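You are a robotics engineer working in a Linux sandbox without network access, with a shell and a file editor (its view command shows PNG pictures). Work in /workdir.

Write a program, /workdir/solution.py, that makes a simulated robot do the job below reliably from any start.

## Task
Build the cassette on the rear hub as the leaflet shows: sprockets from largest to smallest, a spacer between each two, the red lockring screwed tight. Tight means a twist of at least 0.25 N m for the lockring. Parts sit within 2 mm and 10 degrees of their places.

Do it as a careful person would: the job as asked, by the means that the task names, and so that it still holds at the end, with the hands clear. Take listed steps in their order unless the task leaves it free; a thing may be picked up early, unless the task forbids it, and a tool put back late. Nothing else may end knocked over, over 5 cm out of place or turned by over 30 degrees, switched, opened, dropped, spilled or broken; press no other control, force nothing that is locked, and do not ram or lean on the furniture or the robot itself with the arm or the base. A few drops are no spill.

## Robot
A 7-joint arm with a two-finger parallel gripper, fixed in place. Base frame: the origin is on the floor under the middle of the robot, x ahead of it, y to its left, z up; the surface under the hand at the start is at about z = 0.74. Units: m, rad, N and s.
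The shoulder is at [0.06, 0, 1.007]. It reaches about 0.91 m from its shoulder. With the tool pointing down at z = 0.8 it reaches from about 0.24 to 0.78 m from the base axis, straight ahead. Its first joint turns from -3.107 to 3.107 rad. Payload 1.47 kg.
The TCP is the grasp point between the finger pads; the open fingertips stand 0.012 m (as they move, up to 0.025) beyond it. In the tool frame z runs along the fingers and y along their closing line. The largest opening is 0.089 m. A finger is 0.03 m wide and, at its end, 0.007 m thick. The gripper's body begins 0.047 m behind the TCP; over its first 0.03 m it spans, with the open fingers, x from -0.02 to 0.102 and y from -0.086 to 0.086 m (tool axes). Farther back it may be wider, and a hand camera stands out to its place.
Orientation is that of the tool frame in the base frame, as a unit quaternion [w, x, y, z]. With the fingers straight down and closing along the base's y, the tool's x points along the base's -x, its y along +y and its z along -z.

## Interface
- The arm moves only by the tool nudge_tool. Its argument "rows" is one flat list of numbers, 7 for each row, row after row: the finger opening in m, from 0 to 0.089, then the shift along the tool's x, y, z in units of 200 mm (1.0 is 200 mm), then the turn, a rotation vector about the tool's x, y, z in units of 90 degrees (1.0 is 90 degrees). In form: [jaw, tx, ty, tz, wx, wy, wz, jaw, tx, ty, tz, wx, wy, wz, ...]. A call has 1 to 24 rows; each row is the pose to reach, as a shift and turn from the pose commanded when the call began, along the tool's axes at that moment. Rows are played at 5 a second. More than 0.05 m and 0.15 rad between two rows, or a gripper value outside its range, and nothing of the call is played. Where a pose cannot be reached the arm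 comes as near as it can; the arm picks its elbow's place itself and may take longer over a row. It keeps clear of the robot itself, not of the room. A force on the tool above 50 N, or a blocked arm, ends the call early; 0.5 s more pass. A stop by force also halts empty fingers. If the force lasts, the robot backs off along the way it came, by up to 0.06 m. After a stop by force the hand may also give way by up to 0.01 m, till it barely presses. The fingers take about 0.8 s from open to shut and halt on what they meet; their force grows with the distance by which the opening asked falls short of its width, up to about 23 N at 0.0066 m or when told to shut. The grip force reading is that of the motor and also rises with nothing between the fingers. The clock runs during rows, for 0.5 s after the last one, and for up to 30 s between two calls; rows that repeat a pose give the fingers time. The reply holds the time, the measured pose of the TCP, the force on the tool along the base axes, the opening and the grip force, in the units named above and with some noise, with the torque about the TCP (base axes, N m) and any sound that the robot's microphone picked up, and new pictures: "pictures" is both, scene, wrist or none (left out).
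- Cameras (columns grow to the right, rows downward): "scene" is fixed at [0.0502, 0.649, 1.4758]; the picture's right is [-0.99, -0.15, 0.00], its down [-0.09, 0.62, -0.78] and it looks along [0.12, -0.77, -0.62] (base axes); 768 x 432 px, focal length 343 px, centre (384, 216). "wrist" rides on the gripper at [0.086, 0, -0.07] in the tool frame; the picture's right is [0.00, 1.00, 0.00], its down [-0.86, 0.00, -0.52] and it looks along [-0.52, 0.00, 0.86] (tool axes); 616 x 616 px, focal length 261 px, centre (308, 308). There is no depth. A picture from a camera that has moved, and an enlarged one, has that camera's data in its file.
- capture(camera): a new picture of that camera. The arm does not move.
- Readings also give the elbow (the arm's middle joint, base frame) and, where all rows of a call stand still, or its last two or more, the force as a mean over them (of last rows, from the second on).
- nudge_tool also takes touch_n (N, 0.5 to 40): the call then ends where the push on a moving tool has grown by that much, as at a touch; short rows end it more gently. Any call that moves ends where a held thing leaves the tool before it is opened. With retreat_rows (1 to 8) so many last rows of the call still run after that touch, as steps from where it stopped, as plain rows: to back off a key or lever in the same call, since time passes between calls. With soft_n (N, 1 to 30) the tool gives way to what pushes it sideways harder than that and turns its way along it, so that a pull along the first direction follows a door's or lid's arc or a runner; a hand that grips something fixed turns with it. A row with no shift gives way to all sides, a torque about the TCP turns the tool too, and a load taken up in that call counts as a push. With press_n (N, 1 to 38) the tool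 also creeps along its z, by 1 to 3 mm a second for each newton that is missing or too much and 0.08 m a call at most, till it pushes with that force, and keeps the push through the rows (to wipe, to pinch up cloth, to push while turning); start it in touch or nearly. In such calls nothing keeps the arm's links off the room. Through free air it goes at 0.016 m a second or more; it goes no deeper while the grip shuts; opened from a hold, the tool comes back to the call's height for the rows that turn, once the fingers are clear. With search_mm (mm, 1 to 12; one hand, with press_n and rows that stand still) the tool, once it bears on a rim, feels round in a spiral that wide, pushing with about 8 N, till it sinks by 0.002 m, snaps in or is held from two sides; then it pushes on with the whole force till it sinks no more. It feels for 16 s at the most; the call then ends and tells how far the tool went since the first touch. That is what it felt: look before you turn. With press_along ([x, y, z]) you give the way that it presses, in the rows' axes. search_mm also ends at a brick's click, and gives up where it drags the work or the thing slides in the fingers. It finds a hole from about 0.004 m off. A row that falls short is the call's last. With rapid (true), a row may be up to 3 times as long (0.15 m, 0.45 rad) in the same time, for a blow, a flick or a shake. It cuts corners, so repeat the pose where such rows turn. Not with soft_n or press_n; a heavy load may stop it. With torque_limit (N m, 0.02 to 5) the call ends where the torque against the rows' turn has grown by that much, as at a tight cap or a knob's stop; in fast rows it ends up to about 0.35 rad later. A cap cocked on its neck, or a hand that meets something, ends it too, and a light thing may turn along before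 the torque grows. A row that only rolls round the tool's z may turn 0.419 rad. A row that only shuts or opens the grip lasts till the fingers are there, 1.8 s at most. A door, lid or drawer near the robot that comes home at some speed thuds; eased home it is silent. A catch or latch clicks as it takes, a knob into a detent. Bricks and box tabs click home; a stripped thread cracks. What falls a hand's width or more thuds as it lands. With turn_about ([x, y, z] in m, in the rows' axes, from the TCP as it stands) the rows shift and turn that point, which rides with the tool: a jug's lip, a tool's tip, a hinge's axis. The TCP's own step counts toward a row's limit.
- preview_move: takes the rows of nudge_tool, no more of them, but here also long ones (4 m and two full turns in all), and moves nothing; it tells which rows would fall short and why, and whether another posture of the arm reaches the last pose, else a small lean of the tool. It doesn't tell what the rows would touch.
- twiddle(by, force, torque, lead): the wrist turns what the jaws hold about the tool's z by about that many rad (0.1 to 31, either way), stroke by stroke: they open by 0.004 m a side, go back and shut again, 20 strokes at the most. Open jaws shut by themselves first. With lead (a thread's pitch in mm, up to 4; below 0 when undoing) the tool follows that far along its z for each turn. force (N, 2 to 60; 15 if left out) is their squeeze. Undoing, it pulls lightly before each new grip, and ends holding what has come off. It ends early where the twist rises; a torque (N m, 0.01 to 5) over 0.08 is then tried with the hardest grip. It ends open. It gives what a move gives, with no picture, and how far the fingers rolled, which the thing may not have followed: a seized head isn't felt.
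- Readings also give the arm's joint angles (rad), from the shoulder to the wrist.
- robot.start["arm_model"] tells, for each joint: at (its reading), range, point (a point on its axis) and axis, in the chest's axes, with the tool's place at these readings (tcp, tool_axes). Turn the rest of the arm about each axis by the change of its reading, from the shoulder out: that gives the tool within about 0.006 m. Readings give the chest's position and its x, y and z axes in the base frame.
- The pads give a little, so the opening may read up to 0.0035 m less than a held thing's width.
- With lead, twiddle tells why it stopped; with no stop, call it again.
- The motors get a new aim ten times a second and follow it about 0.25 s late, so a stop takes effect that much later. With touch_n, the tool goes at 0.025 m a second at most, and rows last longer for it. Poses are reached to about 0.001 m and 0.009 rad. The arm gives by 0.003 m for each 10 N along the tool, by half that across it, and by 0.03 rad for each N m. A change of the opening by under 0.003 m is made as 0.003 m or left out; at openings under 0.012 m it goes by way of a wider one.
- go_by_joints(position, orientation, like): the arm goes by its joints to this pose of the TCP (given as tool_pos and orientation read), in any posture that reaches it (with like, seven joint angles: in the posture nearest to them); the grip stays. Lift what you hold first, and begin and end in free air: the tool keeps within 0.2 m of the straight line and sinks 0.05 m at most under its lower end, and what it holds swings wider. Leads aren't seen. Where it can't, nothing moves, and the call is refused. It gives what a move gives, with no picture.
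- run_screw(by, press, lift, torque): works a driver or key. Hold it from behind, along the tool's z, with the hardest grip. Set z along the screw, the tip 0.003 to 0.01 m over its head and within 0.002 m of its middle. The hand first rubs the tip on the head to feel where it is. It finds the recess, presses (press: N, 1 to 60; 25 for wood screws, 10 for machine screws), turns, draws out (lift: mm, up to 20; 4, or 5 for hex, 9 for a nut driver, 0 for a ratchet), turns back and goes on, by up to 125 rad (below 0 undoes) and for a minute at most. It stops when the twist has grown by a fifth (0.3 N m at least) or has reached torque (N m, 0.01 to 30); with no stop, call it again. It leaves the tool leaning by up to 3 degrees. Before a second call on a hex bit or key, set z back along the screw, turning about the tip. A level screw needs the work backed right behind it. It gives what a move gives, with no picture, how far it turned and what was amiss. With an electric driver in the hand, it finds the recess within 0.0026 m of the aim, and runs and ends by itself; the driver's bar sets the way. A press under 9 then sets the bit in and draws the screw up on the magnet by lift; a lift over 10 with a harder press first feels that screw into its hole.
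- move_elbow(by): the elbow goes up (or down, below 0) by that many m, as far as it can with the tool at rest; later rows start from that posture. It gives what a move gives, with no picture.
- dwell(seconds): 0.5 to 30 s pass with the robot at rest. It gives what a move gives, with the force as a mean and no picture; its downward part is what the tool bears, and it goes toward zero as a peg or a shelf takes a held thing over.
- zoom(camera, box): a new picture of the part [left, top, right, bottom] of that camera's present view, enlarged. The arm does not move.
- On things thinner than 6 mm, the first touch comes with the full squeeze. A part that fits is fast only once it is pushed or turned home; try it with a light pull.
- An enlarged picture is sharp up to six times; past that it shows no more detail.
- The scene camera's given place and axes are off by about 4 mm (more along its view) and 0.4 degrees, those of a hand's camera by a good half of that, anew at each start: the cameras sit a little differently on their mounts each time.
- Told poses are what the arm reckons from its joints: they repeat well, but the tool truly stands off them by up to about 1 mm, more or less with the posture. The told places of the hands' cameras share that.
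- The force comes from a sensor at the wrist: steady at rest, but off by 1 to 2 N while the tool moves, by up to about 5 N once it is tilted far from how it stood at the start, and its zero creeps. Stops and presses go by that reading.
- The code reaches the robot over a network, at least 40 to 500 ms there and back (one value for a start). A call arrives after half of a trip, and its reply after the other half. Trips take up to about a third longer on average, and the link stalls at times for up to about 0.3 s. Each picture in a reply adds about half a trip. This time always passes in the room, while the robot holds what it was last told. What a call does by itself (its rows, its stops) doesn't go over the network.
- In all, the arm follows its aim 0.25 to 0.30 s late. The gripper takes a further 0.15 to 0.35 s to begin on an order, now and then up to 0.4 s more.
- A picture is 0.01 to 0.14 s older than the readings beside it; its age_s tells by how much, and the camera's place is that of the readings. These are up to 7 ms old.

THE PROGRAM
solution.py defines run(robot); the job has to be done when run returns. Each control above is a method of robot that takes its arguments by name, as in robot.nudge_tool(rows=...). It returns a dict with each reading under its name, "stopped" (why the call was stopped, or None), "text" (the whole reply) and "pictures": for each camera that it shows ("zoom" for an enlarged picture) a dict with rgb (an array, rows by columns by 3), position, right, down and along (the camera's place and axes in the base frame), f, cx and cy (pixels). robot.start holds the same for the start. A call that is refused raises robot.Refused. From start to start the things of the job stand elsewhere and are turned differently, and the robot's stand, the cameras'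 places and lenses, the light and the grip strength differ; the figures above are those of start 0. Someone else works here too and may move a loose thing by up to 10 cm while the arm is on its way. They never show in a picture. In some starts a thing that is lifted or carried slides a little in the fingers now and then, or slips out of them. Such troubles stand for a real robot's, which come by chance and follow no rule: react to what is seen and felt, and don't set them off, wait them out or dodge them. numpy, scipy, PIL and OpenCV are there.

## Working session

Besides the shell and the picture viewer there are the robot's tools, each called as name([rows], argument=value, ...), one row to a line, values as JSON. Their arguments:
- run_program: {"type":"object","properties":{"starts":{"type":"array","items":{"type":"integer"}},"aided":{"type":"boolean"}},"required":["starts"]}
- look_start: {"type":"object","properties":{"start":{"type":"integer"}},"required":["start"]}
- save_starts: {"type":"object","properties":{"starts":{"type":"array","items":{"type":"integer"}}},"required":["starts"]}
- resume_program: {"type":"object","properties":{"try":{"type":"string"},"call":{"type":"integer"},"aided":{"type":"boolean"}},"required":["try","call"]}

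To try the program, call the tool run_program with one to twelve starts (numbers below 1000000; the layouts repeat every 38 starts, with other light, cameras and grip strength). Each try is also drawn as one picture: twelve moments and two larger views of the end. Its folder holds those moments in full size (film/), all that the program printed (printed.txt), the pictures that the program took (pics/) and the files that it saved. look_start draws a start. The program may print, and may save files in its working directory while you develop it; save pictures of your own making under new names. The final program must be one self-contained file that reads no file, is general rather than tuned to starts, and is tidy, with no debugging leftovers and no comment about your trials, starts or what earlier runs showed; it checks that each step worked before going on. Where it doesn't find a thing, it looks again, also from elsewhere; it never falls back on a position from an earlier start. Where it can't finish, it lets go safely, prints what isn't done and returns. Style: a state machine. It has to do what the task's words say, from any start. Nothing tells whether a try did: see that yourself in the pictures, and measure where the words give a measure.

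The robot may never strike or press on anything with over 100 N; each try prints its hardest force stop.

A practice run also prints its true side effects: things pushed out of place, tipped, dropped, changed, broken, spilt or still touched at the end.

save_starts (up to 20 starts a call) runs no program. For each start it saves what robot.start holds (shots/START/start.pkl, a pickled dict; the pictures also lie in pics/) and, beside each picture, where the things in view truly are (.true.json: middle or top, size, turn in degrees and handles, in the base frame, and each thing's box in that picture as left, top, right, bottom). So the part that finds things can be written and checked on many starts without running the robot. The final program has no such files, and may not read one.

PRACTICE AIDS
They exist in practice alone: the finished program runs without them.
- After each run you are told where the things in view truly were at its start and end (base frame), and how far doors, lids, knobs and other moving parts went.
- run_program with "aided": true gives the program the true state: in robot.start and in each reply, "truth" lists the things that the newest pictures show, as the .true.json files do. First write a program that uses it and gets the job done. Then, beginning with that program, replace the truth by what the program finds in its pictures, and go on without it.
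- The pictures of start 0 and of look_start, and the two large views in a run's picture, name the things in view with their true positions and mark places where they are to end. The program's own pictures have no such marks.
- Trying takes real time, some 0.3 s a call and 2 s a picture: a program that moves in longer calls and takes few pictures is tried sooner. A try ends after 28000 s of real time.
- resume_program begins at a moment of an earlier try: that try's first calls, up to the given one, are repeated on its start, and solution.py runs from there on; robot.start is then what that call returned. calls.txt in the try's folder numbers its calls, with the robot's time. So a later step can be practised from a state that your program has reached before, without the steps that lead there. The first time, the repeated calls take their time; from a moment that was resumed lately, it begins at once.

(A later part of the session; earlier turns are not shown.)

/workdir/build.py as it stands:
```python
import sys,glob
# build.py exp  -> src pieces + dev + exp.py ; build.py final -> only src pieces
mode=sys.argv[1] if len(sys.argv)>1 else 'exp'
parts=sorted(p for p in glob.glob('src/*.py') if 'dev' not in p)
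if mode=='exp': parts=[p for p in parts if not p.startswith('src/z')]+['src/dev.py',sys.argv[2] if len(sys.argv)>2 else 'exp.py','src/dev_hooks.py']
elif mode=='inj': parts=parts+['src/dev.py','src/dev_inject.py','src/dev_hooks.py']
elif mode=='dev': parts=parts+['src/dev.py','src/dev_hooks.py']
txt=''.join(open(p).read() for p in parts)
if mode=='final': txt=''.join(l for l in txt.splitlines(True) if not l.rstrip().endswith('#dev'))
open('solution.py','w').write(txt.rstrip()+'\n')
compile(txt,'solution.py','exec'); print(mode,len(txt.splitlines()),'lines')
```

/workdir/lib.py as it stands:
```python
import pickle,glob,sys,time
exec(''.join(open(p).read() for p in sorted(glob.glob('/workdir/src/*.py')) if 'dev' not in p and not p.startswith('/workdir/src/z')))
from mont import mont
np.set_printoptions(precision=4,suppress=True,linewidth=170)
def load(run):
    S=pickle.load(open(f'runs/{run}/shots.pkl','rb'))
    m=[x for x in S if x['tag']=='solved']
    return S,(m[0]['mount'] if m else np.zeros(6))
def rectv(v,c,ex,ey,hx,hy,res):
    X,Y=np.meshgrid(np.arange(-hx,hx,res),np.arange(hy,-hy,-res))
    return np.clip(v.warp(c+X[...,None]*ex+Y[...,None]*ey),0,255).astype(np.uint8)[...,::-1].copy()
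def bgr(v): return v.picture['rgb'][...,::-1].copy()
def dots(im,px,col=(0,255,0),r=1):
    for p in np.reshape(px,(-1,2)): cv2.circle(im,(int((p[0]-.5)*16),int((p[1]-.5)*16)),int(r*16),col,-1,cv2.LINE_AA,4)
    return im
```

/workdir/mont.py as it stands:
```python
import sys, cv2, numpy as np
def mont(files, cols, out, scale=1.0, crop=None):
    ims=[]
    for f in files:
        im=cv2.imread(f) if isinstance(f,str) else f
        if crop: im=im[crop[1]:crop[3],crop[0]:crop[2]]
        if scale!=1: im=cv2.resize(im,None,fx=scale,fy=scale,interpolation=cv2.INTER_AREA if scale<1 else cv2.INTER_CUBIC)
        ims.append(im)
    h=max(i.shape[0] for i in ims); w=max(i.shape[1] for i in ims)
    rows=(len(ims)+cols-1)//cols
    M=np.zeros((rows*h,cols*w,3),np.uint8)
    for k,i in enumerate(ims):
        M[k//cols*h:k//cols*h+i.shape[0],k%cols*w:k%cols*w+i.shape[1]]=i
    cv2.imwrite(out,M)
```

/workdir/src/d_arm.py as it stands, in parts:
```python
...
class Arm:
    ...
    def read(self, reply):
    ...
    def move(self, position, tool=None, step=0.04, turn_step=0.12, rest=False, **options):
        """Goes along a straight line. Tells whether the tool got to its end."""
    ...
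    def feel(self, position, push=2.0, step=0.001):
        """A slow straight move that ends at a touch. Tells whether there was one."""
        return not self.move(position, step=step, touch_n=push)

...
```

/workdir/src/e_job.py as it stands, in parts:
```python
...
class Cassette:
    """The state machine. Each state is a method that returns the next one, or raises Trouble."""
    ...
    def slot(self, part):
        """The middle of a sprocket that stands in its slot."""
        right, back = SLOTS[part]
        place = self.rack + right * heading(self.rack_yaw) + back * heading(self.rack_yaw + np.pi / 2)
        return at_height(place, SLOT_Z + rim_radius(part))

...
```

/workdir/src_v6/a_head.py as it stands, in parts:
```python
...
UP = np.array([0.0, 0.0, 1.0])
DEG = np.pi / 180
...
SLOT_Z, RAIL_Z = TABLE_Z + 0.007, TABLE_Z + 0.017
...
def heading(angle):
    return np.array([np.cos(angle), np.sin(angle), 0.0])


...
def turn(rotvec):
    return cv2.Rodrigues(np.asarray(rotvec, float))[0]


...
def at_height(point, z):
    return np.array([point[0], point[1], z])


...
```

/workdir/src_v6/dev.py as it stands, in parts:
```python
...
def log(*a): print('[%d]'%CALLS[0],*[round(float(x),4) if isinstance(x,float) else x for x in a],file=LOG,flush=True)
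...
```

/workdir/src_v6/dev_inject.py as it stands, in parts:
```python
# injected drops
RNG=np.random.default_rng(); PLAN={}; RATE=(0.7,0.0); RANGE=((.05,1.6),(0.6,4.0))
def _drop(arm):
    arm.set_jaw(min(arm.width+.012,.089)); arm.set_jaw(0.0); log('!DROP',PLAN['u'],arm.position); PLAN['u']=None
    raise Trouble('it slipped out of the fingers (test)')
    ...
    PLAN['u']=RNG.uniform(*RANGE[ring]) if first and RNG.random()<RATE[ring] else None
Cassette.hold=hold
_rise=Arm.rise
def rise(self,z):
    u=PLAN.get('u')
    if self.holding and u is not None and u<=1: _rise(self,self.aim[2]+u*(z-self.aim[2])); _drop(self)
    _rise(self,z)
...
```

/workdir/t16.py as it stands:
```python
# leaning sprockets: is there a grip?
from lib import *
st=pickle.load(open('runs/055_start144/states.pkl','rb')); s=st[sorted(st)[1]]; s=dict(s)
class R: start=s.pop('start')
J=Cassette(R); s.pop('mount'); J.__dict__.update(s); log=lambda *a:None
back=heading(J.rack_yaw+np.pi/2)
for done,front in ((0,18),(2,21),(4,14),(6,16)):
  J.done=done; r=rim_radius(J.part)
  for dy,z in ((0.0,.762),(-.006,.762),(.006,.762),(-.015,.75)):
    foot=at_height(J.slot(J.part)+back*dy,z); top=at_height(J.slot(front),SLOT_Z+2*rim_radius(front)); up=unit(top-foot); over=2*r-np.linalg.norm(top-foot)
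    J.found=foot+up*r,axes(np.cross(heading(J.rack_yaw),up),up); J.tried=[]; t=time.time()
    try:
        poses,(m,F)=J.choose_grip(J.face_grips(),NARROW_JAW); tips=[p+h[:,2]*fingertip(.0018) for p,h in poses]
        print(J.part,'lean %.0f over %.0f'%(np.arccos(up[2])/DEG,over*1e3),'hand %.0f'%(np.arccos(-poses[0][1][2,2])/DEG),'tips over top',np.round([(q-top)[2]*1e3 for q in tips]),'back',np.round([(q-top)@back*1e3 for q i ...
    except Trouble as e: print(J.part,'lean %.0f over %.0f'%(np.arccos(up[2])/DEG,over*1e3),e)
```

```bash
cd /workdir && sed -n 401,770p src/e_job.py
```

```text
    def on_rails(self):
        """Whether the ring that was found lies level on the board's rails."""
        middle, frame = self.found
        return abs(middle[2] - thickness(self.part) / 2 - RAIL_Z) < 0.001 and frame[2, 2] > np.cos(DEG)

    def rim_grips(self, width):
        """Ways to take a lying part by its edges: a ring across, with the fingertips beside the rails
        if it lies on them; a sprocket between its bore and a tooth, with the corners of the pads."""
        (middle, frame), part = self.found, self.part
        on_rails = self.on_rails()
        if part in TEETH:
            ways = [(-0.3 * way[2], way, -frame[:, 2])
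                    for way in (frame @ heading(2 * np.pi * k / part) for k in range(part))]
            leans, sides, outward = (-45, -35, -25, 25, 35, 45), (1, -1), rim_radius(part) - width / 2
        else:
            ways = [(0.01 * abs(swing) + 0.22 * on_rails * (abs(np.sin(swing)) > 0.2) + 2 * abs(way[2]),
                     way, axes(way, -UP)[:, 0]) for swing in np.r_[-8, 8, -180:180:15] * DEG
                    for way in [axes(frame[:, 2], turn(UP * (swing - np.pi / 2)) @ self.along_rails())[:, 0]]]
            leans, sides, outward = range(-36, 37, 6), (1,), 0.0
        for (cost, way, down), lean, side in product(ways, np.array(leans) * DEG, sides):
            underside = middle + down * thickness(part) / 2
            tool = np.column_stack([np.cross(way, down) * side, way * side, down]) @ turn([0, lean, 0])
            if part in TEETH:
                shift = np.sign(lean) * PAD_HALF
            else:
                shift = np.clip(np.sin(lean) * (0.025 if on_rails else 0.06), -0.0125, 0.0125)
                cost += 0.5 * abs(lean)
            tips = underside + way * outward + down * (overreach(part) - (PAD_HALF - abs(shift)) * abs(np.sin(lean)))
            pinch = tips + tool @ [shift, 0, -fingertip(width)]
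            cost += np.arccos(-tool[2, 2].clip(-1)) - 0.1 * tool[:, 2] @ self.arm.outward(middle)
            if underside[2] < TABLE_Z + 0.003:
                corners = product((-PAD_HALF, PAD_HALF), (-width / 2 - 0.015, width / 2 + 0.015), (0.0, 0.022))
                cost += self.over_trays(pinch + np.array(list(corners)) @ tool.T)
            yield cost, [(pinch - down * 0.012 - tool[:, 2] * 0.11, tool), (pinch - down * 0.012, tool),
                         (pinch, tool)], None

    def pick_lying(self):
        arm, part = self.arm, self.part
        width = rim_radius(part) - 0.0165 if part in TEETH else 2 * RING_OUTER
        opening = width + (0.008 if part in TEETH else 0.01)
        (away, ready, (pinch, tool)), _ = self.choose_grip(self.rim_grips(width), opening)
        self.descend(*away, opening)
        self.creep(*ready)
        shallow = arm.feel(pinch, 2.5, 0.001)
        if shallow:
            swing = fingertip(width) - fingertip(opening)
            log("!floor", np.linalg.norm(pinch - arm.aim) + swing - overreach(part))  #dev
            if np.linalg.norm(pinch - arm.aim) + swing - overreach(part) > thickness(part) + 0.0012:
                raise Trouble("the fingers met something")
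            arm.move(arm.aim + unit(pinch - ready[0]) * (0.0015 if part in TEETH else 0.001 - swing))
        self.hold(width, *self.found)
        log("held", arm.width, width)  #dev
        arm.go(ready[0], step=0.004)
        arm.go(away[0], step=0.02)
        self.loose, self.tried = None, []
        arm.rise(TRAVEL_Z)
        middle, frame = self.found
        poor = part == SPACER and shallow or part not in TEETH and frame[2, 2] < np.cos(4 * DEG)
        if part == SPACER and self.on_rails() and not poor:
            self.seat = self.taken
        elif poor and self.seat and np.linalg.norm(self.seat[0] - middle) > 0.02:
            self.taken, self.setbacks = self.seat, self.setbacks + 1
            return self.put_back
        return self.carry_flat

    # ------------------------------------------------------------ putting it on the hub

    def over_hub(self, height, frame=None):
        """The pose of the tool that holds the part on the hub's axis, this high over the flange."""
        tool = (self.frame if frame is None else frame) @ self.grip[1].T
        return self.hub + UP * height - tool @ self.grip[0], tool

    def line_up(self, liking):
        """Of the part's nine ways onto the splines, takes the one in reach whose tool is liked best."""
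        def worth(frame):
            position, tool = self.over_hub(AXLE_LEVEL, frame)
            return self.arm.reaches(position, tool), liking(tool)

        self.frame = max((turn(UP * (self.spline + SPLINE_PITCH * (k + 0.5))) for k in range(9)), key=worth)
        self.on_hub = self.part in TEETH

    def held_point(self):
        return self.arm.position + self.arm.axes @ self.grip[0] - self.hub

    def shift_grip(self, shift):
        """Notes that the held part lies off by this much from where it was thought to be."""
        self.grip = self.grip[0] + self.arm.aim_axes.T @ shift, self.grip[1]

    def lower_to(self, height, push):
        """Lowers the held part along the hub until it touches, and tells how high it is then."""
        self.arm.feel(self.over_hub(height)[0], push)
        log("lowered", self.held_point()[2], height)  #dev
        return self.held_point()[2]

    def centre_on_axle(self, level, angles):
        """Touches the axle with the held part's bore in three directions and corrects the grip.
        Tells whether the touches gave a clear answer."""
        arm, play = self.arm, bore_radius(self.part) - AXLE_RADIUS
        arm.go(*self.over_hub(level), step=0.005)
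        for _ in range(3):
            touches = []
            for angle in angles:
                felt = arm.feel(arm.aim + 0.026 * heading(angle), 1.5, 0.0012)
                touches.append(self.held_point()[:2])
                arm.go(*self.over_hub(level), step=0.005)
                if not felt:
                    log("!axle not felt")  #dev
                    return False
            fit = least_squares(lambda v: np.r_[np.linalg.norm(touches - v[:2], axis=1) - v[2],
                                                0.5 * (v[2] - play)], [0.0, 0.0, play], x_scale=0.001)
            log("felt", np.round(-arm.aim_axes.T @ np.r_[fit.x[:2], 0.0] * 1000, 1), fit.x[2], abs(fit.fun).max())  #dev
            if abs(fit.fun).max() < 0.001:
                self.shift_grip(-np.r_[fit.x[:2], 0.0])
                arm.go(*self.over_hub(level), step=0.005)
                if np.linalg.norm(fit.x[:2]) < 0.005 and abs(fit.fun).max() < 0.0006:
                    return True
        return False

    def carry_edgewise(self):
        """Turns a pinched sprocket level and lowers its bore round the axle."""
        arm = self.arm
        self.line_up(lambda tool: tool[:, 2] @ heading(self.approach))
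        arm.travel(*self.over_hub(CARRY_Z - self.hub[2]))
        for slide in ([0, 0, 0], [0, 0, 0.013], [0.012, 0, -0.006], [-0.024, 0, 0]):
            self.shift_grip(arm.aim_axes @ slide)
            arm.go(*self.over_hub(AXLE_TOP + 0.008))
            if self.lower_to(AXLE_LEVEL, 2.0) < AXLE_LEVEL + 0.0015:
                return self.fit_edgewise
            log("on the axle")  #dev
            arm.go(*self.over_hub(AXLE_TOP + 0.008))
        raise Trouble("its bore does not find the axle")

    def fit_edgewise(self):
        """Lowers a pinched sprocket as far as the finger under it allows, and lets it slide on."""
        arm = self.arm
        release = max(0.026, self.top - SPACER_THICK + FINGER_BULK + SPROCKET_THICK)
        angles = bearing(-arm.aim_axes[:, 2]) + np.array([-80, 0, 80]) * DEG
        for _ in range(3):
            if not self.centre_on_axle(AXLE_LEVEL, angles):
                raise Trouble("the axle is not felt in its bore")
            if self.lower_to(release, 4.0) < max(THREAD_TOP - 0.001, release + 0.001):
                break
        arm.jaw, arm.holding = 0.010, None
        arm.move(arm.aim + UP * 0.003, rest=True)
        arm.go(arm.aim - arm.aim_axes[:, 2] * 0.05, step=0.008)
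        arm.go(at_height(arm.aim, 1.0))
        return self.press_home

    def carry_flat(self):
        """Brings a part that is held by its edges over the hub and lowers it round the axle."""
        arm, out = self.arm, self.arm.outward(self.hub)
        self.line_up(lambda tool: tool[:, 0] @ heading(self.approach) + 3 * tool[:, 2] @ out)
        arm.hover(*self.over_hub(AXLE_LEVEL))
        arm.go(*self.over_hub(AXLE_TOP + 0.012))
        level = DOME_TOP + overreach(self.part) + thickness(self.part) / 2
        if self.lower_to(level, 2.0) > level + 0.003 and self.part not in TEETH:
            raise Trouble("its bore does not find the axle")
        return self.fit_flat

    def fit_flat(self):
        arm, level = self.arm, (self.arm.aim + self.arm.aim_axes @ self.grip[0] - self.hub)[2]
        ring, angles = self.part not in TEETH, self.approach + np.array([0, 120, 240]) * DEG
        for _ in range(2):
            centred = ring and self.centre_on_axle(level, angles)
            if ring and not centred and self.setbacks < 3:
                raise Trouble("it has shifted in the fingers")
            if self.lower_to(self.top, 2.5) < THREAD_TOP - 0.0015 or not centred:
                break
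        self.on_hub = True
        arm.set_jaw(arm.width + (0.012 if ring else 0.005))
        arm.rise(self.hub[2] + AXLE_TOP + 0.032)
        return self.next_part

    # ------------------------------------------------------------ working it home

    def feel_top(self, swing=0.0, firm=False):
        """Sets both fingertips on the stack, beside the splines, and tells its height.
        A firm touch also twists a sprocket, so that it drops into the splines."""
        arm, tool = self.arm, turn(UP * swing) @ self.hub_tool
        arm.jaw = 0.046 if self.part in TEETH else 0.038
        tips = self.hub + UP * (fingertip(arm.jaw) + self.bias)
        if np.linalg.norm((arm.aim - self.hub)[:2]) > 0.01 or arm.aim_axes[:, 0] @ tool[:, 0] < -0.5:
            arm.rise(TRAVEL_Z)
            arm.hover(self.hub, tool)
        arm.go(tips + UP * (AXLE_TOP + 0.007), tool)
        arm.feel(tips + UP * (self.top - 0.005), 4.5 if firm else 3.0, 0.0012)
        if firm:
            self.rub_in(tips)
            arm.press(7.0, 1.25 * SPLINE_PITCH)
        top = arm.position[2] - tips[2]
        if arm.width > arm.jaw + 0.0015:
            log("!wedged", arm.width)  #dev
            arm.set_jaw(arm.width + 0.01)
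        arm.rise(tips[2] + AXLE_TOP + 0.007)
        return top

    def rub_in(self, tips):
        """Slides a sprocket that lies off-centre on the hub's top in a growing spiral, until it sinks."""
        arm = self.arm
        for turns in np.arange(1, 169).reshape(-1, 12) / 24:
            if arm.position[2] - tips[2] < THREAD_TOP - 0.001:
                break
            arm.rub([tips + 0.0013 * share * heading(2 * np.pi * share) for share in turns], 6.0)
            log("rubbed", turns[-1], arm.position - tips)  #dev
        if np.linalg.norm((arm.aim - tips)[:2]) > 0.001:
            arm.rub([tips], 3.0)

    def push_inwards(self):
        """Pushes a sprocket that lies askew on the hub's top towards the middle, from four sides."""
        arm, radius = self.arm, rim_radius(self.part)
        below = self.top + self.bias - SPACER_THICK
        middle = self.hub + UP * max(below + 0.0012, THREAD_TOP - 0.35 * radius)
        arm.jaw = 0.0
        arm.rise(TRAVEL_Z - 0.02)
        for swing, side in product((0, np.pi / 2), (1, -1)):
            x, y, _ = (turn(UP * swing) @ self.hub_tool).T
            beside, tool = arm.hand_down(middle + side * y * (radius + 0.023), x, 0.0, UP * fingertip(0.0))
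            above = at_height(beside, TRAVEL_Z - 0.02)
            arm.go(above, arm.leaned(above, tool))
            if arm.move(beside, tool, 0.004, touch_n=2.0):
                arm.feel(beside - side * y * 0.018, 3.0, 0.0015)
                log("pushed", (arm.position - middle) @ y * side - radius)  #dev
                arm.go(beside)
            arm.rise(TRAVEL_Z - 0.02)

    def home_range(self):
        """The least and the greatest height of the stack that show the present part to be in place."""
        home = self.top + thickness(self.part)
        if self.part == LOCKRING:
            return home - 0.0018, THREAD_TOP + LOCKRING_THICK - 0.001
        return home - 0.0018, home + (0.001 if self.done else 0.0016)

    def press_home(self):
        """Presses a sprocket down, and works it in until the stack has the height that it should."""
        (low, high), tops = self.home_range(), [self.top + SPROCKET_THICK]
        for count in range(9):
            tops.append(self.feel_top(count % 3 * 60 * DEG, firm=tops[-1] > high))
            log("pressed", tops[-1] - tops[0], tops[-1])  #dev
            if low < tops[-1] < high:
                self.bias += 0.0 if self.done else tops[-1] - tops[0]
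                return self.part_done
            snap(self.arm, self.hub + UP * 0.03, "not home")  #dev
            if sum(top < low for top in tops) > 1:
                self.on_hub = False
                self.arm.rise(TRAVEL_Z)
                return self.search
            if tops[-1] > THREAD_TOP + SPROCKET_THICK - 0.001 and count % 2:
                self.push_inwards()
        self.setbacks += 2
        raise Trouble("it does not go home")

    def check_ring(self):
        """Feels whether a ring is down; the touches also free one that is a little cocked.
        After any mishap it has to be felt all round, since it might lie beside the splines."""
        (low, high), good = self.home_range(), 0
        for count in range(6):
            top = self.feel_top(count % 3 * 60 * DEG)
            log("pressed", top - self.top - thickness(self.part), top)  #dev
            good = good + 1 if low < top < high else 0
            if good >= (3 if self.setbacks or count else 1):
                return self.screw_lockring if self.part == LOCKRING else self.part_done
            if top < low or not good and count > 1:
                break
        snap(self.arm, self.hub + UP * 0.03, "not home")  #dev
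        self.on_hub = False
        if top < low and not count and not self.taken:
            return self.find_ring
        self.loose = self.hub + UP * SPLINE_TOP, self.stack_zone()
        raise Trouble("it is not in its place")

    def part_done(self):
        self.arm.rise(TRAVEL_Z)
        self.top += thickness(self.part)
        self.done, self.setbacks, self.tried = self.done + 1, 0, []
        self.on_hub, self.taken, self.loose = False, None, None
        return self.next_part

    # ------------------------------------------------------------ the lockring

    def take_lockring(self):
        """Sets the open fingers round the lockring, just over the smallest sprocket."""
        arm = self.arm
        arm.jaw = 2 * RING_OUTER + 0.016
        arm.rise(TRAVEL_Z)
        arm.hover(self.hub, self.hub_tool)
        place = self.hub + UP * (self.top + self.bias + 0.0045 + fingertip(2 * RING_OUTER))
        arm.go(place + UP * 0.02)
        if arm.feel(place, 4.0, 0.004):
            raise Trouble("the fingers met something")

    def screw_lockring(self):
        arm = self.arm
        for _ in range(3):
            self.take_lockring()
            arm.read(self.robot.twiddle(by=14, force=20, torque=0.35, lead=1.0))
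            log("twiddle", arm.reply["stopped"], arm.reply["fingers rolled"], arm.position - self.hub)  #dev
            arm.resync(0, 0)
            if arm.reply["stopped"]:
                break
        return self.prove_lockring

    def prove_lockring(self):
        """Turns the lockring on until the fingers ride over its flats; reads the twist and the height."""
        arm = self.arm
        self.take_lockring()
        zero, twists = arm.rest()[1][2], []
        arm.set_jaw(0.0)
        for _ in range(20):
            arm.move(arm.aim, arm.aim_axes @ turn(UP * 0.035), rest=True)
            twists.append(arm.torque[2] - zero)
        log("twists", np.round(twists, 2), arm.reply["grip_force"])  #dev
        arm.set_jaw(2 * RING_OUTER + 0.01)
        arm.rise(self.hub[2] + AXLE_TOP + 0.032)
        if sorted(twists)[-2] < TIGHT + 0.03:
            raise Trouble("it is not tight")
        top = self.feel_top()
        log("lockring top", top - self.top)  #dev
        if top > self.top + LOCKRING_THICK + 0.0018:
            return self.loosen_lockring
        return self.part_done

    def loosen_lockring(self):
        """Undoes a lockring that has gone tight before it is down."""
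        self.take_lockring()
        self.arm.read(self.robot.twiddle(by=-8, force=20, torque=0.8, lead=-1.0))
        self.arm.resync(0, 0)
        raise Trouble("it went on askew")

    # ------------------------------------------------------------ when a step fails

    def after(self, trouble):
        """The state that follows a failed step."""
        print(f"{name_of(self.part)}: {trouble}")
        self.setbacks, self.last_seen = self.setbacks + 1, self.arm.position
        if self.setbacks > SETBACKS + 3:
            return None
        return self.put_back if self.arm.holding else self.back_off

    def put_back(self):
        """Sets the held part down where it was taken, or a ring on a free place, to take it anew.
        A ring that is held askew comes in on a slant, so that it tips flat."""
        arm, (place, pinch, tool) = self.arm, self.taken
        arm.rise(CARRY_Z if self.part in TEETH else TRAVEL_Z)
        above = at_height(pinch, arm.aim[2])
        arm.travel(above, arm.leaned(above, tool))
        face = tool @ self.grip[1][:, 2]
        way = UP if self.part in TEETH else unit(UP + face * np.sign(face[2]))
        if arm.move(pinch + way * 0.035, tool, 0.005, touch_n=3.0):
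            arm.feel(pinch, 3.0 if self.part in TEETH else 6.0, 0.002)
        self.rings.get(self.part, []).append(place)
        self.on_hub, self.taken = False, None
        return self.back_off

    def back_off(self):
        """Lets go and takes the hand clear."""
        arm = self.arm
        arm.set_jaw(min(arm.width + 0.01, 0.089))
        if arm.aim[2] < TRAVEL_Z - 0.02:
            arm.go(arm.aim - arm.aim_axes[:, 2] * 0.05, step=0.01)
        arm.rise(TRAVEL_Z + 0.025)
        self.rack_seen = False
        return self.next_part if self.setbacks <= SETBACKS else None

    def report(self):
        missing = ", ".join(map(name_of, STACK[self.done:]))
        print(f"Not done: {missing}." if missing else "The cassette is built and its lockring is tight.")
```

```bash
cd /workdir && echo 'def log(*a): pass' >> lib.py && time python3 t16.py; cat t7.py
```

```text
28 lean 38 over 39 hand 23 tips over top [37. -4.  1.  6.  9.] back [-31. -14.  -4.   7.  19.] 0.8s
28 lean 34 over 42 hand 29 tips over top [42.  1.  5.] back [-29.  -7.   5.] 0.7s
28 lean 41 over 35 hand 24 tips over top [33. -4.  1.  4.  9. 10.] back [-31. -14.  -6.   3.  11.  22.] 0.9s
28 lean 24 over 36 hand 7 tips over top [41. -0.  1.  2.  4.  4.] back [-21. -16.  -6.   4.  14.  24.] 0.6s
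24 lean 33 over 13 hand 10 tips over top [19.  1.  2.  4.  5. -8. -6.] back [-10.  -7.   0.   8.  17.  28.  37.] 0.6s
24 lean 30 over 16 hand 9 tips over top [22.  0.  1.  3.  4.  4. -6.] back [-12.  -8.  -1.   6.  14.  22.  32.] 0.6s
24 lean 36 over 9 hand 11 tips over top [16.  1.  2.  4.  5.  5. -8. -6.] back [-8. -6.  1.  8. 15. 23. 33. 42.] 0.6s
24 lean 21 over 9 hand 0 tips over top [ 17.   2.   1.   1.   2. -17. -17.] back [-4. -4.  3. 10. 18. 25. 34.] 0.4s
21 lean 46 over 22 hand 27 tips over top [22. -2.  2.  4.  9. 10.] back [-23. -10.  -4.   4.  10.  19.] 0.6s
21 lean 42 over 27 hand 36 tips over top [26.  1.  7.] back [-24.  -6.   4.] 0.6s
21 lean 49 over 18 hand 29 tips over top [18. -2.  2.  7. 11. 11.] back [-20.  -9.  -2.   5.  12.  22.] 0.7s
21 lean 30 over 22 hand 9 tips over top [28.  0.  1.  3.  3.  5.  4.] back [-16. -12.  -5.   2.   9.  16.  24.] 0.5s
18 lean 41 over 5 the hand cannot get at it
18 lean 38 over 8 hand 11 tips over top [15.  1.  1.  3.  4.  5.  5.  2.] back [-8. -5. -0.  5. 11. 18. 24. 31.] 0.4s
18 lean 45 over 0 the hand cannot get at it
18 lean 27 over 3 the hand cannot get at it
exec(open('lib.py').read()); import t_col
LOGS=[]
def log(*a): LOGS.append(a)
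NAMES={'twenty-e':28,'twenty-f':24,'twenty-o':21,'eighteen':18,'sixteen ':16,'fourteen':14}
for i in range(38):
    class R: start=pickle.load(open(f'shots/{i}/start.pkl','rb'))
    J=Cassette(R); T=t_col.truth(i); sc=View(R.start['pictures']['scene'])
    S={NAMES[t['name'][:8]]:t for t in T if 'tooth' in t['name']}; G=[t for t in T if t['name'] in('sprocket spacer','lockring')]
    J.rack_yaw=np.mean([t['yaw'] for t in S.values()])*DEG; J.rack=np.zeros(3); p=next(iter(S)); J.rack=np.array(S[p]['centre'])-J.slot(p)
    J.board=np.mean([t['centre'] for t in G],0); J.rails=G[0]['yaw']*DEG
    feet=find_red_feet(sc,np.array([.45,0,0]),.9); mid=(J.rack+J.board)/2; f=min(feet,key=lambda f:np.linalg.norm((f-mid)[:2]))
    if i==14: f=[.61,.4]
    J.hub=np.array([round((f[0]-.01)/.05)*.05+.01,round(f[1]/.05)*.05,.852]); out=J.arm.outward(J.hub); J.spline=.17; J.approach=bearing(out)+50*DEG
    sp=sorted([np.array(t['centre']) for t in G if 'spacer' in t['name']],key=lambda c:-np.linalg.norm(c-J.hub)); o=[]; t0=time.time()
    for J.done,p in enumerate(STACK):
        J.top=SEAT+sum(map(thickness,STACK[:J.done])); LOGS.clear(); J.tried=[]
        try:
            if p in TEETH:
                J.found=J.slot(p),Rotation.from_euler('ZXZ',[J.rack_yaw,93*DEG,10*DEG]).as_matrix(); poses,(pt,fr)=J.choose_grip(J.face_grips(),NARROW_JAW); ref=-heading(J.rack_yaw)
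            else:
                c=[np.array(t['centre']) for t in G if t['name']=='lockring'] if p==LOCKRING else sp[J.done//2:]
                if not c: continue
                J.found=pt,fr=c[0],np.eye(3); poses,_=J.choose_grip(J.rim_grips(.042),.052); ref=J.along_rails()
            P,tool=poses[-1]; J.grip=tool.T@(pt-P),tool.T@fr
            J.line_up((lambda t:t[:,2]@heading(J.approach)) if p in TEETH else (lambda t:t[:,0]@heading(J.approach)+3*t[:,2]@out))
            lean=np.arccos(-tool[2,2].clip(-1))/DEG; sw=wrap(bearing(tool[:,0])-bearing(ref))/DEG; ok=J.arm.reaches(*J.over_hub(.049))
            if lean>4 or abs(sw)>3 or LOGS[0][3]<.006 or not ok: o.append('%s:l%.0f,s%.0f%s%s'%(str(p)[:2],lean,sw,'' if LOGS[0][3]>.006 else ' TIGHT%.3f'%LOGS[0][3],'' if ok else ' NOHUB'))
        except Trouble as e: o.append(f'{p} FAIL')
    if o: print(i,' '.join(o),'%.0fs'%(time.time()-t0))
real	0m10.147s
user	0m9.619s
sys	0m0.259s
```

```bash
cd /workdir && time python3 t7.py 2>&1 | cut -c1-200
```

```text
3 lo:l6,s0 1s
4 sp:l0,s-75 lo:l6,s0 1s
7 24:l9,s0 1s
8 lo:l6,s0 1s
12 sp:l0,s-8 sp:l12,s-8 1s
13 sp:l6,s0 lo:l12,s0 1s
14 24:l7,s0 21:l4,s0 1s
15 sp:l6,s0 lo:l12,s0 1s
16 28:l12,s-1 lo:l6,s8 1s
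18 lo:l6,s8 1s
22 sp:l6,s0 lo:l6,s0 1s
25 24:l18,s1 21:l7,s0 1s
26 lo:l12,s8 1s
29 sp:l6,s0 lo:l12,s0 1s
30 sp:l0,s-75 1s
33 lo:l6,s0 1s
real	0m44.886s
user	0m42.077s
sys	0m1.736s
```

```bash
cd /workdir && python3 - <<'E'
s=open('src/dev_inject.py').read()
s=s.replace("RATE=(0.7,0.0)","RATE=(0.6,0.0)")
s=s.replace("""    if self.holding and u is not None and u<=1:""","""    if self.holding and u is not None and PLAN.get('lean') is not None:
        J=PLAN['lean']; right=heading(J.rack_yaw); front=-heading(J.rack_yaw+np.pi/2); foot=at_height(J.slot(J.part),SLOT_Z+.025)
        R=turn(right*RNG.uniform(6,12)*DEG); s=RNG.uniform(-.016,.014)
        self.move(foot+R@(self.aim-foot)+front*s,R@self.aim_axes,0.005,touch_n=2.0); self.feel(self.aim-UP*.02,2.0,.002); log('!LEAN',s); _drop(self)
    if self.holding and u is not None and u<=1:""")
s=s.replace("""Cassette.hold=hold""","""    PLAN['lean']=self if self.part in (28,24,21,18) and not self.setbacks else None
Cassette.hold=hold""")
open('src/dev_inject.py','w').write(s)
E
python3 build.py inj
```

```text
inj 1668 lines
```

run_program(starts=[144,92,135,118], aided=true)

```text
start 144: the program ran to its end; ended at 988 s after 448 calls; force stops 0; side effects: none; picture: runs/056_start144/film.png
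truly, at the start (base frame, m): twenty-eight tooth sprocket middle [0.565, 0.08, 0.806], turned -118.0 degrees; sprocket spacer middle [0.482, -0.083, 0.759], turned -64.0 degrees; twenty-four tooth sprocket middle [0.623, 0.191, 0.798], turned -118.0 degrees; sprocket spacer middle [0.515, -0.15, 0.759], turned -64.0 degrees; twenty-one tooth sprocket middle [0.579, 0.214, 0.793], turned -118.0 degrees; sprocket spacer middle [0.548, -0.218, 0.759], turned -64.0 degrees; eighteen tooth sprocket middle [0.521, 0.103, 0.787], turned -118.0 degrees; sprocket spacer middle [0.55, -0.05, 0.759], turned -64.0 degrees; sixteen tooth sprocket middle [0.479, 0.126, 0.783], turned -118.0 degrees; sprocket spacer middle [0.583, -0.117, 0.759], turned -64.0 degrees; fourteen tooth sprocket middle [0.537, 0.236, 0.779], turned -118.0 degrees; lockring middle [0.616, -0.184, 0.761], turned -64.0 degrees; spacer board middle [0.549, -0.134, 0.748], turned -64.0 degrees
truly, at the end (base frame, m): twenty-eight tooth sprocket middle [0.66, 0.0, 0.859], turned 111.0 degrees; sprocket spacer middle [0.66, 0.0, 0.873], turned 47.0 degrees; twenty-four tooth sprocket middle [0.66, 0.0, 0.864], turned -128.0 degrees; twenty-one tooth sprocket middle [0.66, 0.0, 0.87], turned 151.0 degrees; eighteen tooth sprocket middle [0.482, 0.118, 0.781], turned -121.0 degrees; sprocket spacer middle [0.55, -0.05, 0.759], turned -64.0 degrees; sixteen tooth sprocket middle [0.464, 0.126, 0.783], turned -116.0 degrees; sprocket spacer middle [0.583, -0.117, 0.759], turned -64.0 degrees; fourteen tooth sprocket middle [0.518, 0.239, 0.779], turned -116.0 degrees; lockring middle [0.616, -0.184, 0.761], turned -64.0 degrees; sprocket rack middle [0.537, 0.158, 0.751], turned -115.0 degrees; spacer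 board middle [0.549, -0.134, 0.748], turned -64.0 degrees
28-tooth sprocket: it slipped out of the fingers (test)
24-tooth sprocket: it slipped out of the fingers (test)
24-tooth sprocket: the fingers did not close on it
24-tooth sprocket: it slipped out of the fingers
24-tooth sprocket: the fingers did not close on it
21-tooth sprocket: it slipped out of the fingers (test)
18-tooth sprocket: it slipped out of the fingers (test)
18-tooth sprocket: the hand cannot get at it
18-tooth sprocket: the hand cannot get at it
18-tooth sprocket: the hand cannot get at it
18-tooth sprocket: the hand cannot get at it
18-tooth sprocket: the hand cannot get at it
18-tooth sprocket: the hand cannot get at it
18-tooth sprocket: the hand cannot get at it
18-tooth sprocket: the hand cannot get at it
Not done: 18-tooth sprocket, spacer, 16-tooth sprocket, spacer, 14-tooth sprocket, lockring.

start 92: the program ran to its end; ended at 1254 s after 535 calls; force stops 0; side effects: none; picture: runs/056_start92/film.png
truly, at the start (base frame, m): twenty-eight tooth sprocket middle [0.8, 0.073, 0.806], turned -64.0 degrees; sprocket spacer middle [0.607, -0.296, 0.759], turned -122.0 degrees; twenty-four tooth sprocket middle [0.745, 0.185, 0.798], turned -64.0 degrees; sprocket spacer middle [0.567, -0.36, 0.759], turned -122.0 degrees; twenty-one tooth sprocket middle [0.701, 0.163, 0.793], turned -64.0 degrees; sprocket spacer middle [0.527, -0.423, 0.759], turned -122.0 degrees; eighteen tooth sprocket middle [0.757, 0.051, 0.787], turned -64.0 degrees; sprocket spacer middle [0.671, -0.337, 0.759], turned -122.0 degrees; sixteen tooth sprocket middle [0.713, 0.03, 0.783], turned -63.0 degrees; sprocket spacer middle [0.632, -0.4, 0.759], turned -122.0 degrees; fourteen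 tooth sprocket middle [0.658, 0.142, 0.779], turned -63.0 degrees; lockring middle [0.592, -0.464, 0.761], turned -122.0 degrees
truly, at the end (base frame, m): twenty-eight tooth sprocket middle [0.71, -0.15, 0.859], turned 110.0 degrees; twenty-four tooth sprocket middle [0.71, -0.15, 0.864], turned 149.0 degrees; twenty-one tooth sprocket middle [0.71, -0.15, 0.87], turned -172.0 degrees; eighteen tooth sprocket middle [0.71, -0.15, 0.875], turned 149.0 degrees; sixteen tooth sprocket middle [0.71, -0.15, 0.881], turned 148.0 degrees; fourteen tooth sprocket middle [0.71, -0.15, 0.886], turned -132.0 degrees; lockring middle [0.71, -0.15, 0.892], turned -15.0 degrees; leaflet middle [0.98, -0.135, 0.873], turned -93.0 degrees; spacer board middle [0.6, -0.38, 0.748], turned -122.0 degrees; sprocket rack middle [0.723, 0.108, 0.751], turned -62.0 degrees
21-tooth sprocket: it slipped out of the fingers (test)
16-tooth sprocket: it slipped out of the fingers (test)
14-tooth sprocket: it slipped out of the fingers (test)
The cassette is built and its lockring is tight.

start 135: the program ran to its end; ended at 1788 s after 753 calls; force stops 0; side effects: none; picture: runs/056_start135/film.png
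truly, at the start (base frame, m): twenty-eight tooth sprocket middle [0.315, 0.596, 0.806], turned -11.0 degrees; sprocket spacer middle [0.49, 0.312, 0.759], turned -41.0 degrees; twenty-four tooth sprocket middle [0.192, 0.618, 0.798], turned -11.0 degrees; sprocket spacer middle [0.547, 0.263, 0.759], turned -41.0 degrees; twenty-one tooth sprocket middle [0.183, 0.569, 0.793], turned -11.0 degrees; sprocket spacer middle [0.604, 0.214, 0.759], turned -41.0 degrees; eighteen tooth sprocket middle [0.306, 0.547, 0.787], turned -11.0 degrees; sprocket spacer middle [0.54, 0.369, 0.759], turned -41.0 degrees; sixteen tooth sprocket middle [0.298, 0.5, 0.783], turned -10.0 degrees; sprocket spacer middle [0.596, 0.32, 0.759], turned -41.0 degrees; fourteen tooth sprocket middle [0.175, 0.522, 0.779], turned -10.0 degrees; lockring middle [0.653, 0.272, 0.761], turned -41.0 degrees; spacer board middle [0.572, 0.292, 0.748], turned -41.0 degrees
truly, at the end (base frame, m): twenty-eight tooth sprocket middle [0.502, 0.502, 0.859], turned -4.0 degrees; twenty-four tooth sprocket middle [0.502, 0.502, 0.864], turned -165.0 degrees; twenty-one tooth sprocket middle [0.502, 0.502, 0.87], turned -165.0 degrees; eighteen tooth sprocket middle [0.502, 0.502, 0.875], turned -126.0 degrees; sixteen tooth sprocket middle [0.502, 0.502, 0.881], turned -127.0 degrees; fourteen tooth sprocket middle [0.502, 0.502, 0.886], turned 155.0 degrees; lockring middle [0.502, 0.502, 0.892], turned 66.0 degrees; leaflet middle [0.649, 0.669, 0.873], turned -36.0 degrees; spacer board middle [0.572, 0.292, 0.748], turned -41.0 degrees; sprocket rack middle [0.249, 0.561, 0.751], turned -10.0 degrees
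28-tooth sprocket: it slipped out of the fingers (test)
28-tooth sprocket: the fingers met something
spacer: it has shifted in the fingers
16-tooth sprocket: it slipped out of the fingers (test)
16-tooth sprocket: the fingers did not close on it
16-tooth sprocket: it slipped out of the fingers
16-tooth sprocket: the fingers did not close on it
16-tooth sprocket: the fingers did not close on it
16-tooth sprocket: it slipped out of the fingers
16-tooth sprocket: the fingers did not close on it
14-tooth sprocket: it slipped out of the fingers (test)
14-tooth sprocket: the fingers did not close on it
14-tooth sprocket: the fingers did not close on it
The cassette is built and its lockring is tight.

start 118: the program ran to its end; ended at 380 s after 215 calls; force stops 0; side effects: none; picture: runs/056_start118/film.png
truly, at the start (base frame, m): twenty-eight tooth sprocket middle [0.725, -0.084, 0.806], turned -109.0 degrees; sprocket spacer middle [0.485, -0.336, 0.759], turned -61.0 degrees; twenty-four tooth sprocket middle [0.766, 0.034, 0.798], turned -109.0 degrees; sprocket spacer middle [0.521, -0.402, 0.759], turned -61.0 degrees; twenty-one tooth sprocket middle [0.719, 0.051, 0.793], turned -109.0 degrees; sprocket spacer middle [0.557, -0.468, 0.759], turned -61.0 degrees; eighteen tooth sprocket middle [0.679, -0.068, 0.787], turned -109.0 degrees; sprocket spacer middle [0.551, -0.3, 0.759], turned -61.0 degrees; sixteen tooth sprocket middle [0.633, -0.052, 0.783], turned -109.0 degrees; sprocket spacer middle [0.587, -0.365, 0.759], turned -61.0 degrees; fourteen tooth sprocket middle [0.674, 0.066, 0.779], turned -109.0 degrees; lockring middle [0.624, -0.431, 0.761], turned -61.0 degrees
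truly, at the end (base frame, m): twenty-eight tooth sprocket middle [0.66, -0.25, 0.859], turned -92.0 degrees; sprocket spacer middle [0.485, -0.336, 0.759], turned -61.0 degrees; twenty-four tooth sprocket middle [0.734, 0.046, 0.794], turned -113.0 degrees; sprocket spacer middle [0.521, -0.402, 0.759], turned -61.0 degrees; twenty-one tooth sprocket middle [0.717, 0.051, 0.792], turned -110.0 degrees; sprocket spacer middle [0.66, -0.25, 0.862], turned 47.0 degrees; eighteen tooth sprocket middle [0.676, -0.067, 0.787], turned -110.0 degrees; sprocket spacer middle [0.551, -0.3, 0.759], turned -61.0 degrees; sixteen tooth sprocket middle [0.632, -0.051, 0.783], turned -109.0 degrees; sprocket spacer middle [0.587, -0.365, 0.759], turned -61.0 degrees; fourteen tooth sprocket middle [0.673, 0.067, 0.779], turned -109.0 degrees; lockring middle [0.624, -0.431, 0.761], turned -61.0 degrees; sprocket rack middle [0.699, -0.011, 0.751], turned -109.0 degrees
28-tooth sprocket: it slipped out of the fingers (test)
24-tooth sprocket: it slipped out of the fingers (test)
24-tooth sprocket: the hand cannot get at it
24-tooth sprocket: the hand cannot get at it
24-tooth sprocket: the hand cannot get at it
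24-tooth sprocket: the hand cannot get at it
24-tooth sprocket: the hand cannot get at it
24-tooth sprocket: the hand cannot get at it
24-tooth sprocket: the hand cannot get at it
24-tooth sprocket: the hand cannot get at it
Not done: 24-tooth sprocket, spacer, 21-tooth sprocket, spacer, 18-tooth sprocket, spacer, 16-tooth sprocket, spacer, 14-tooth sprocket, lockring.
```

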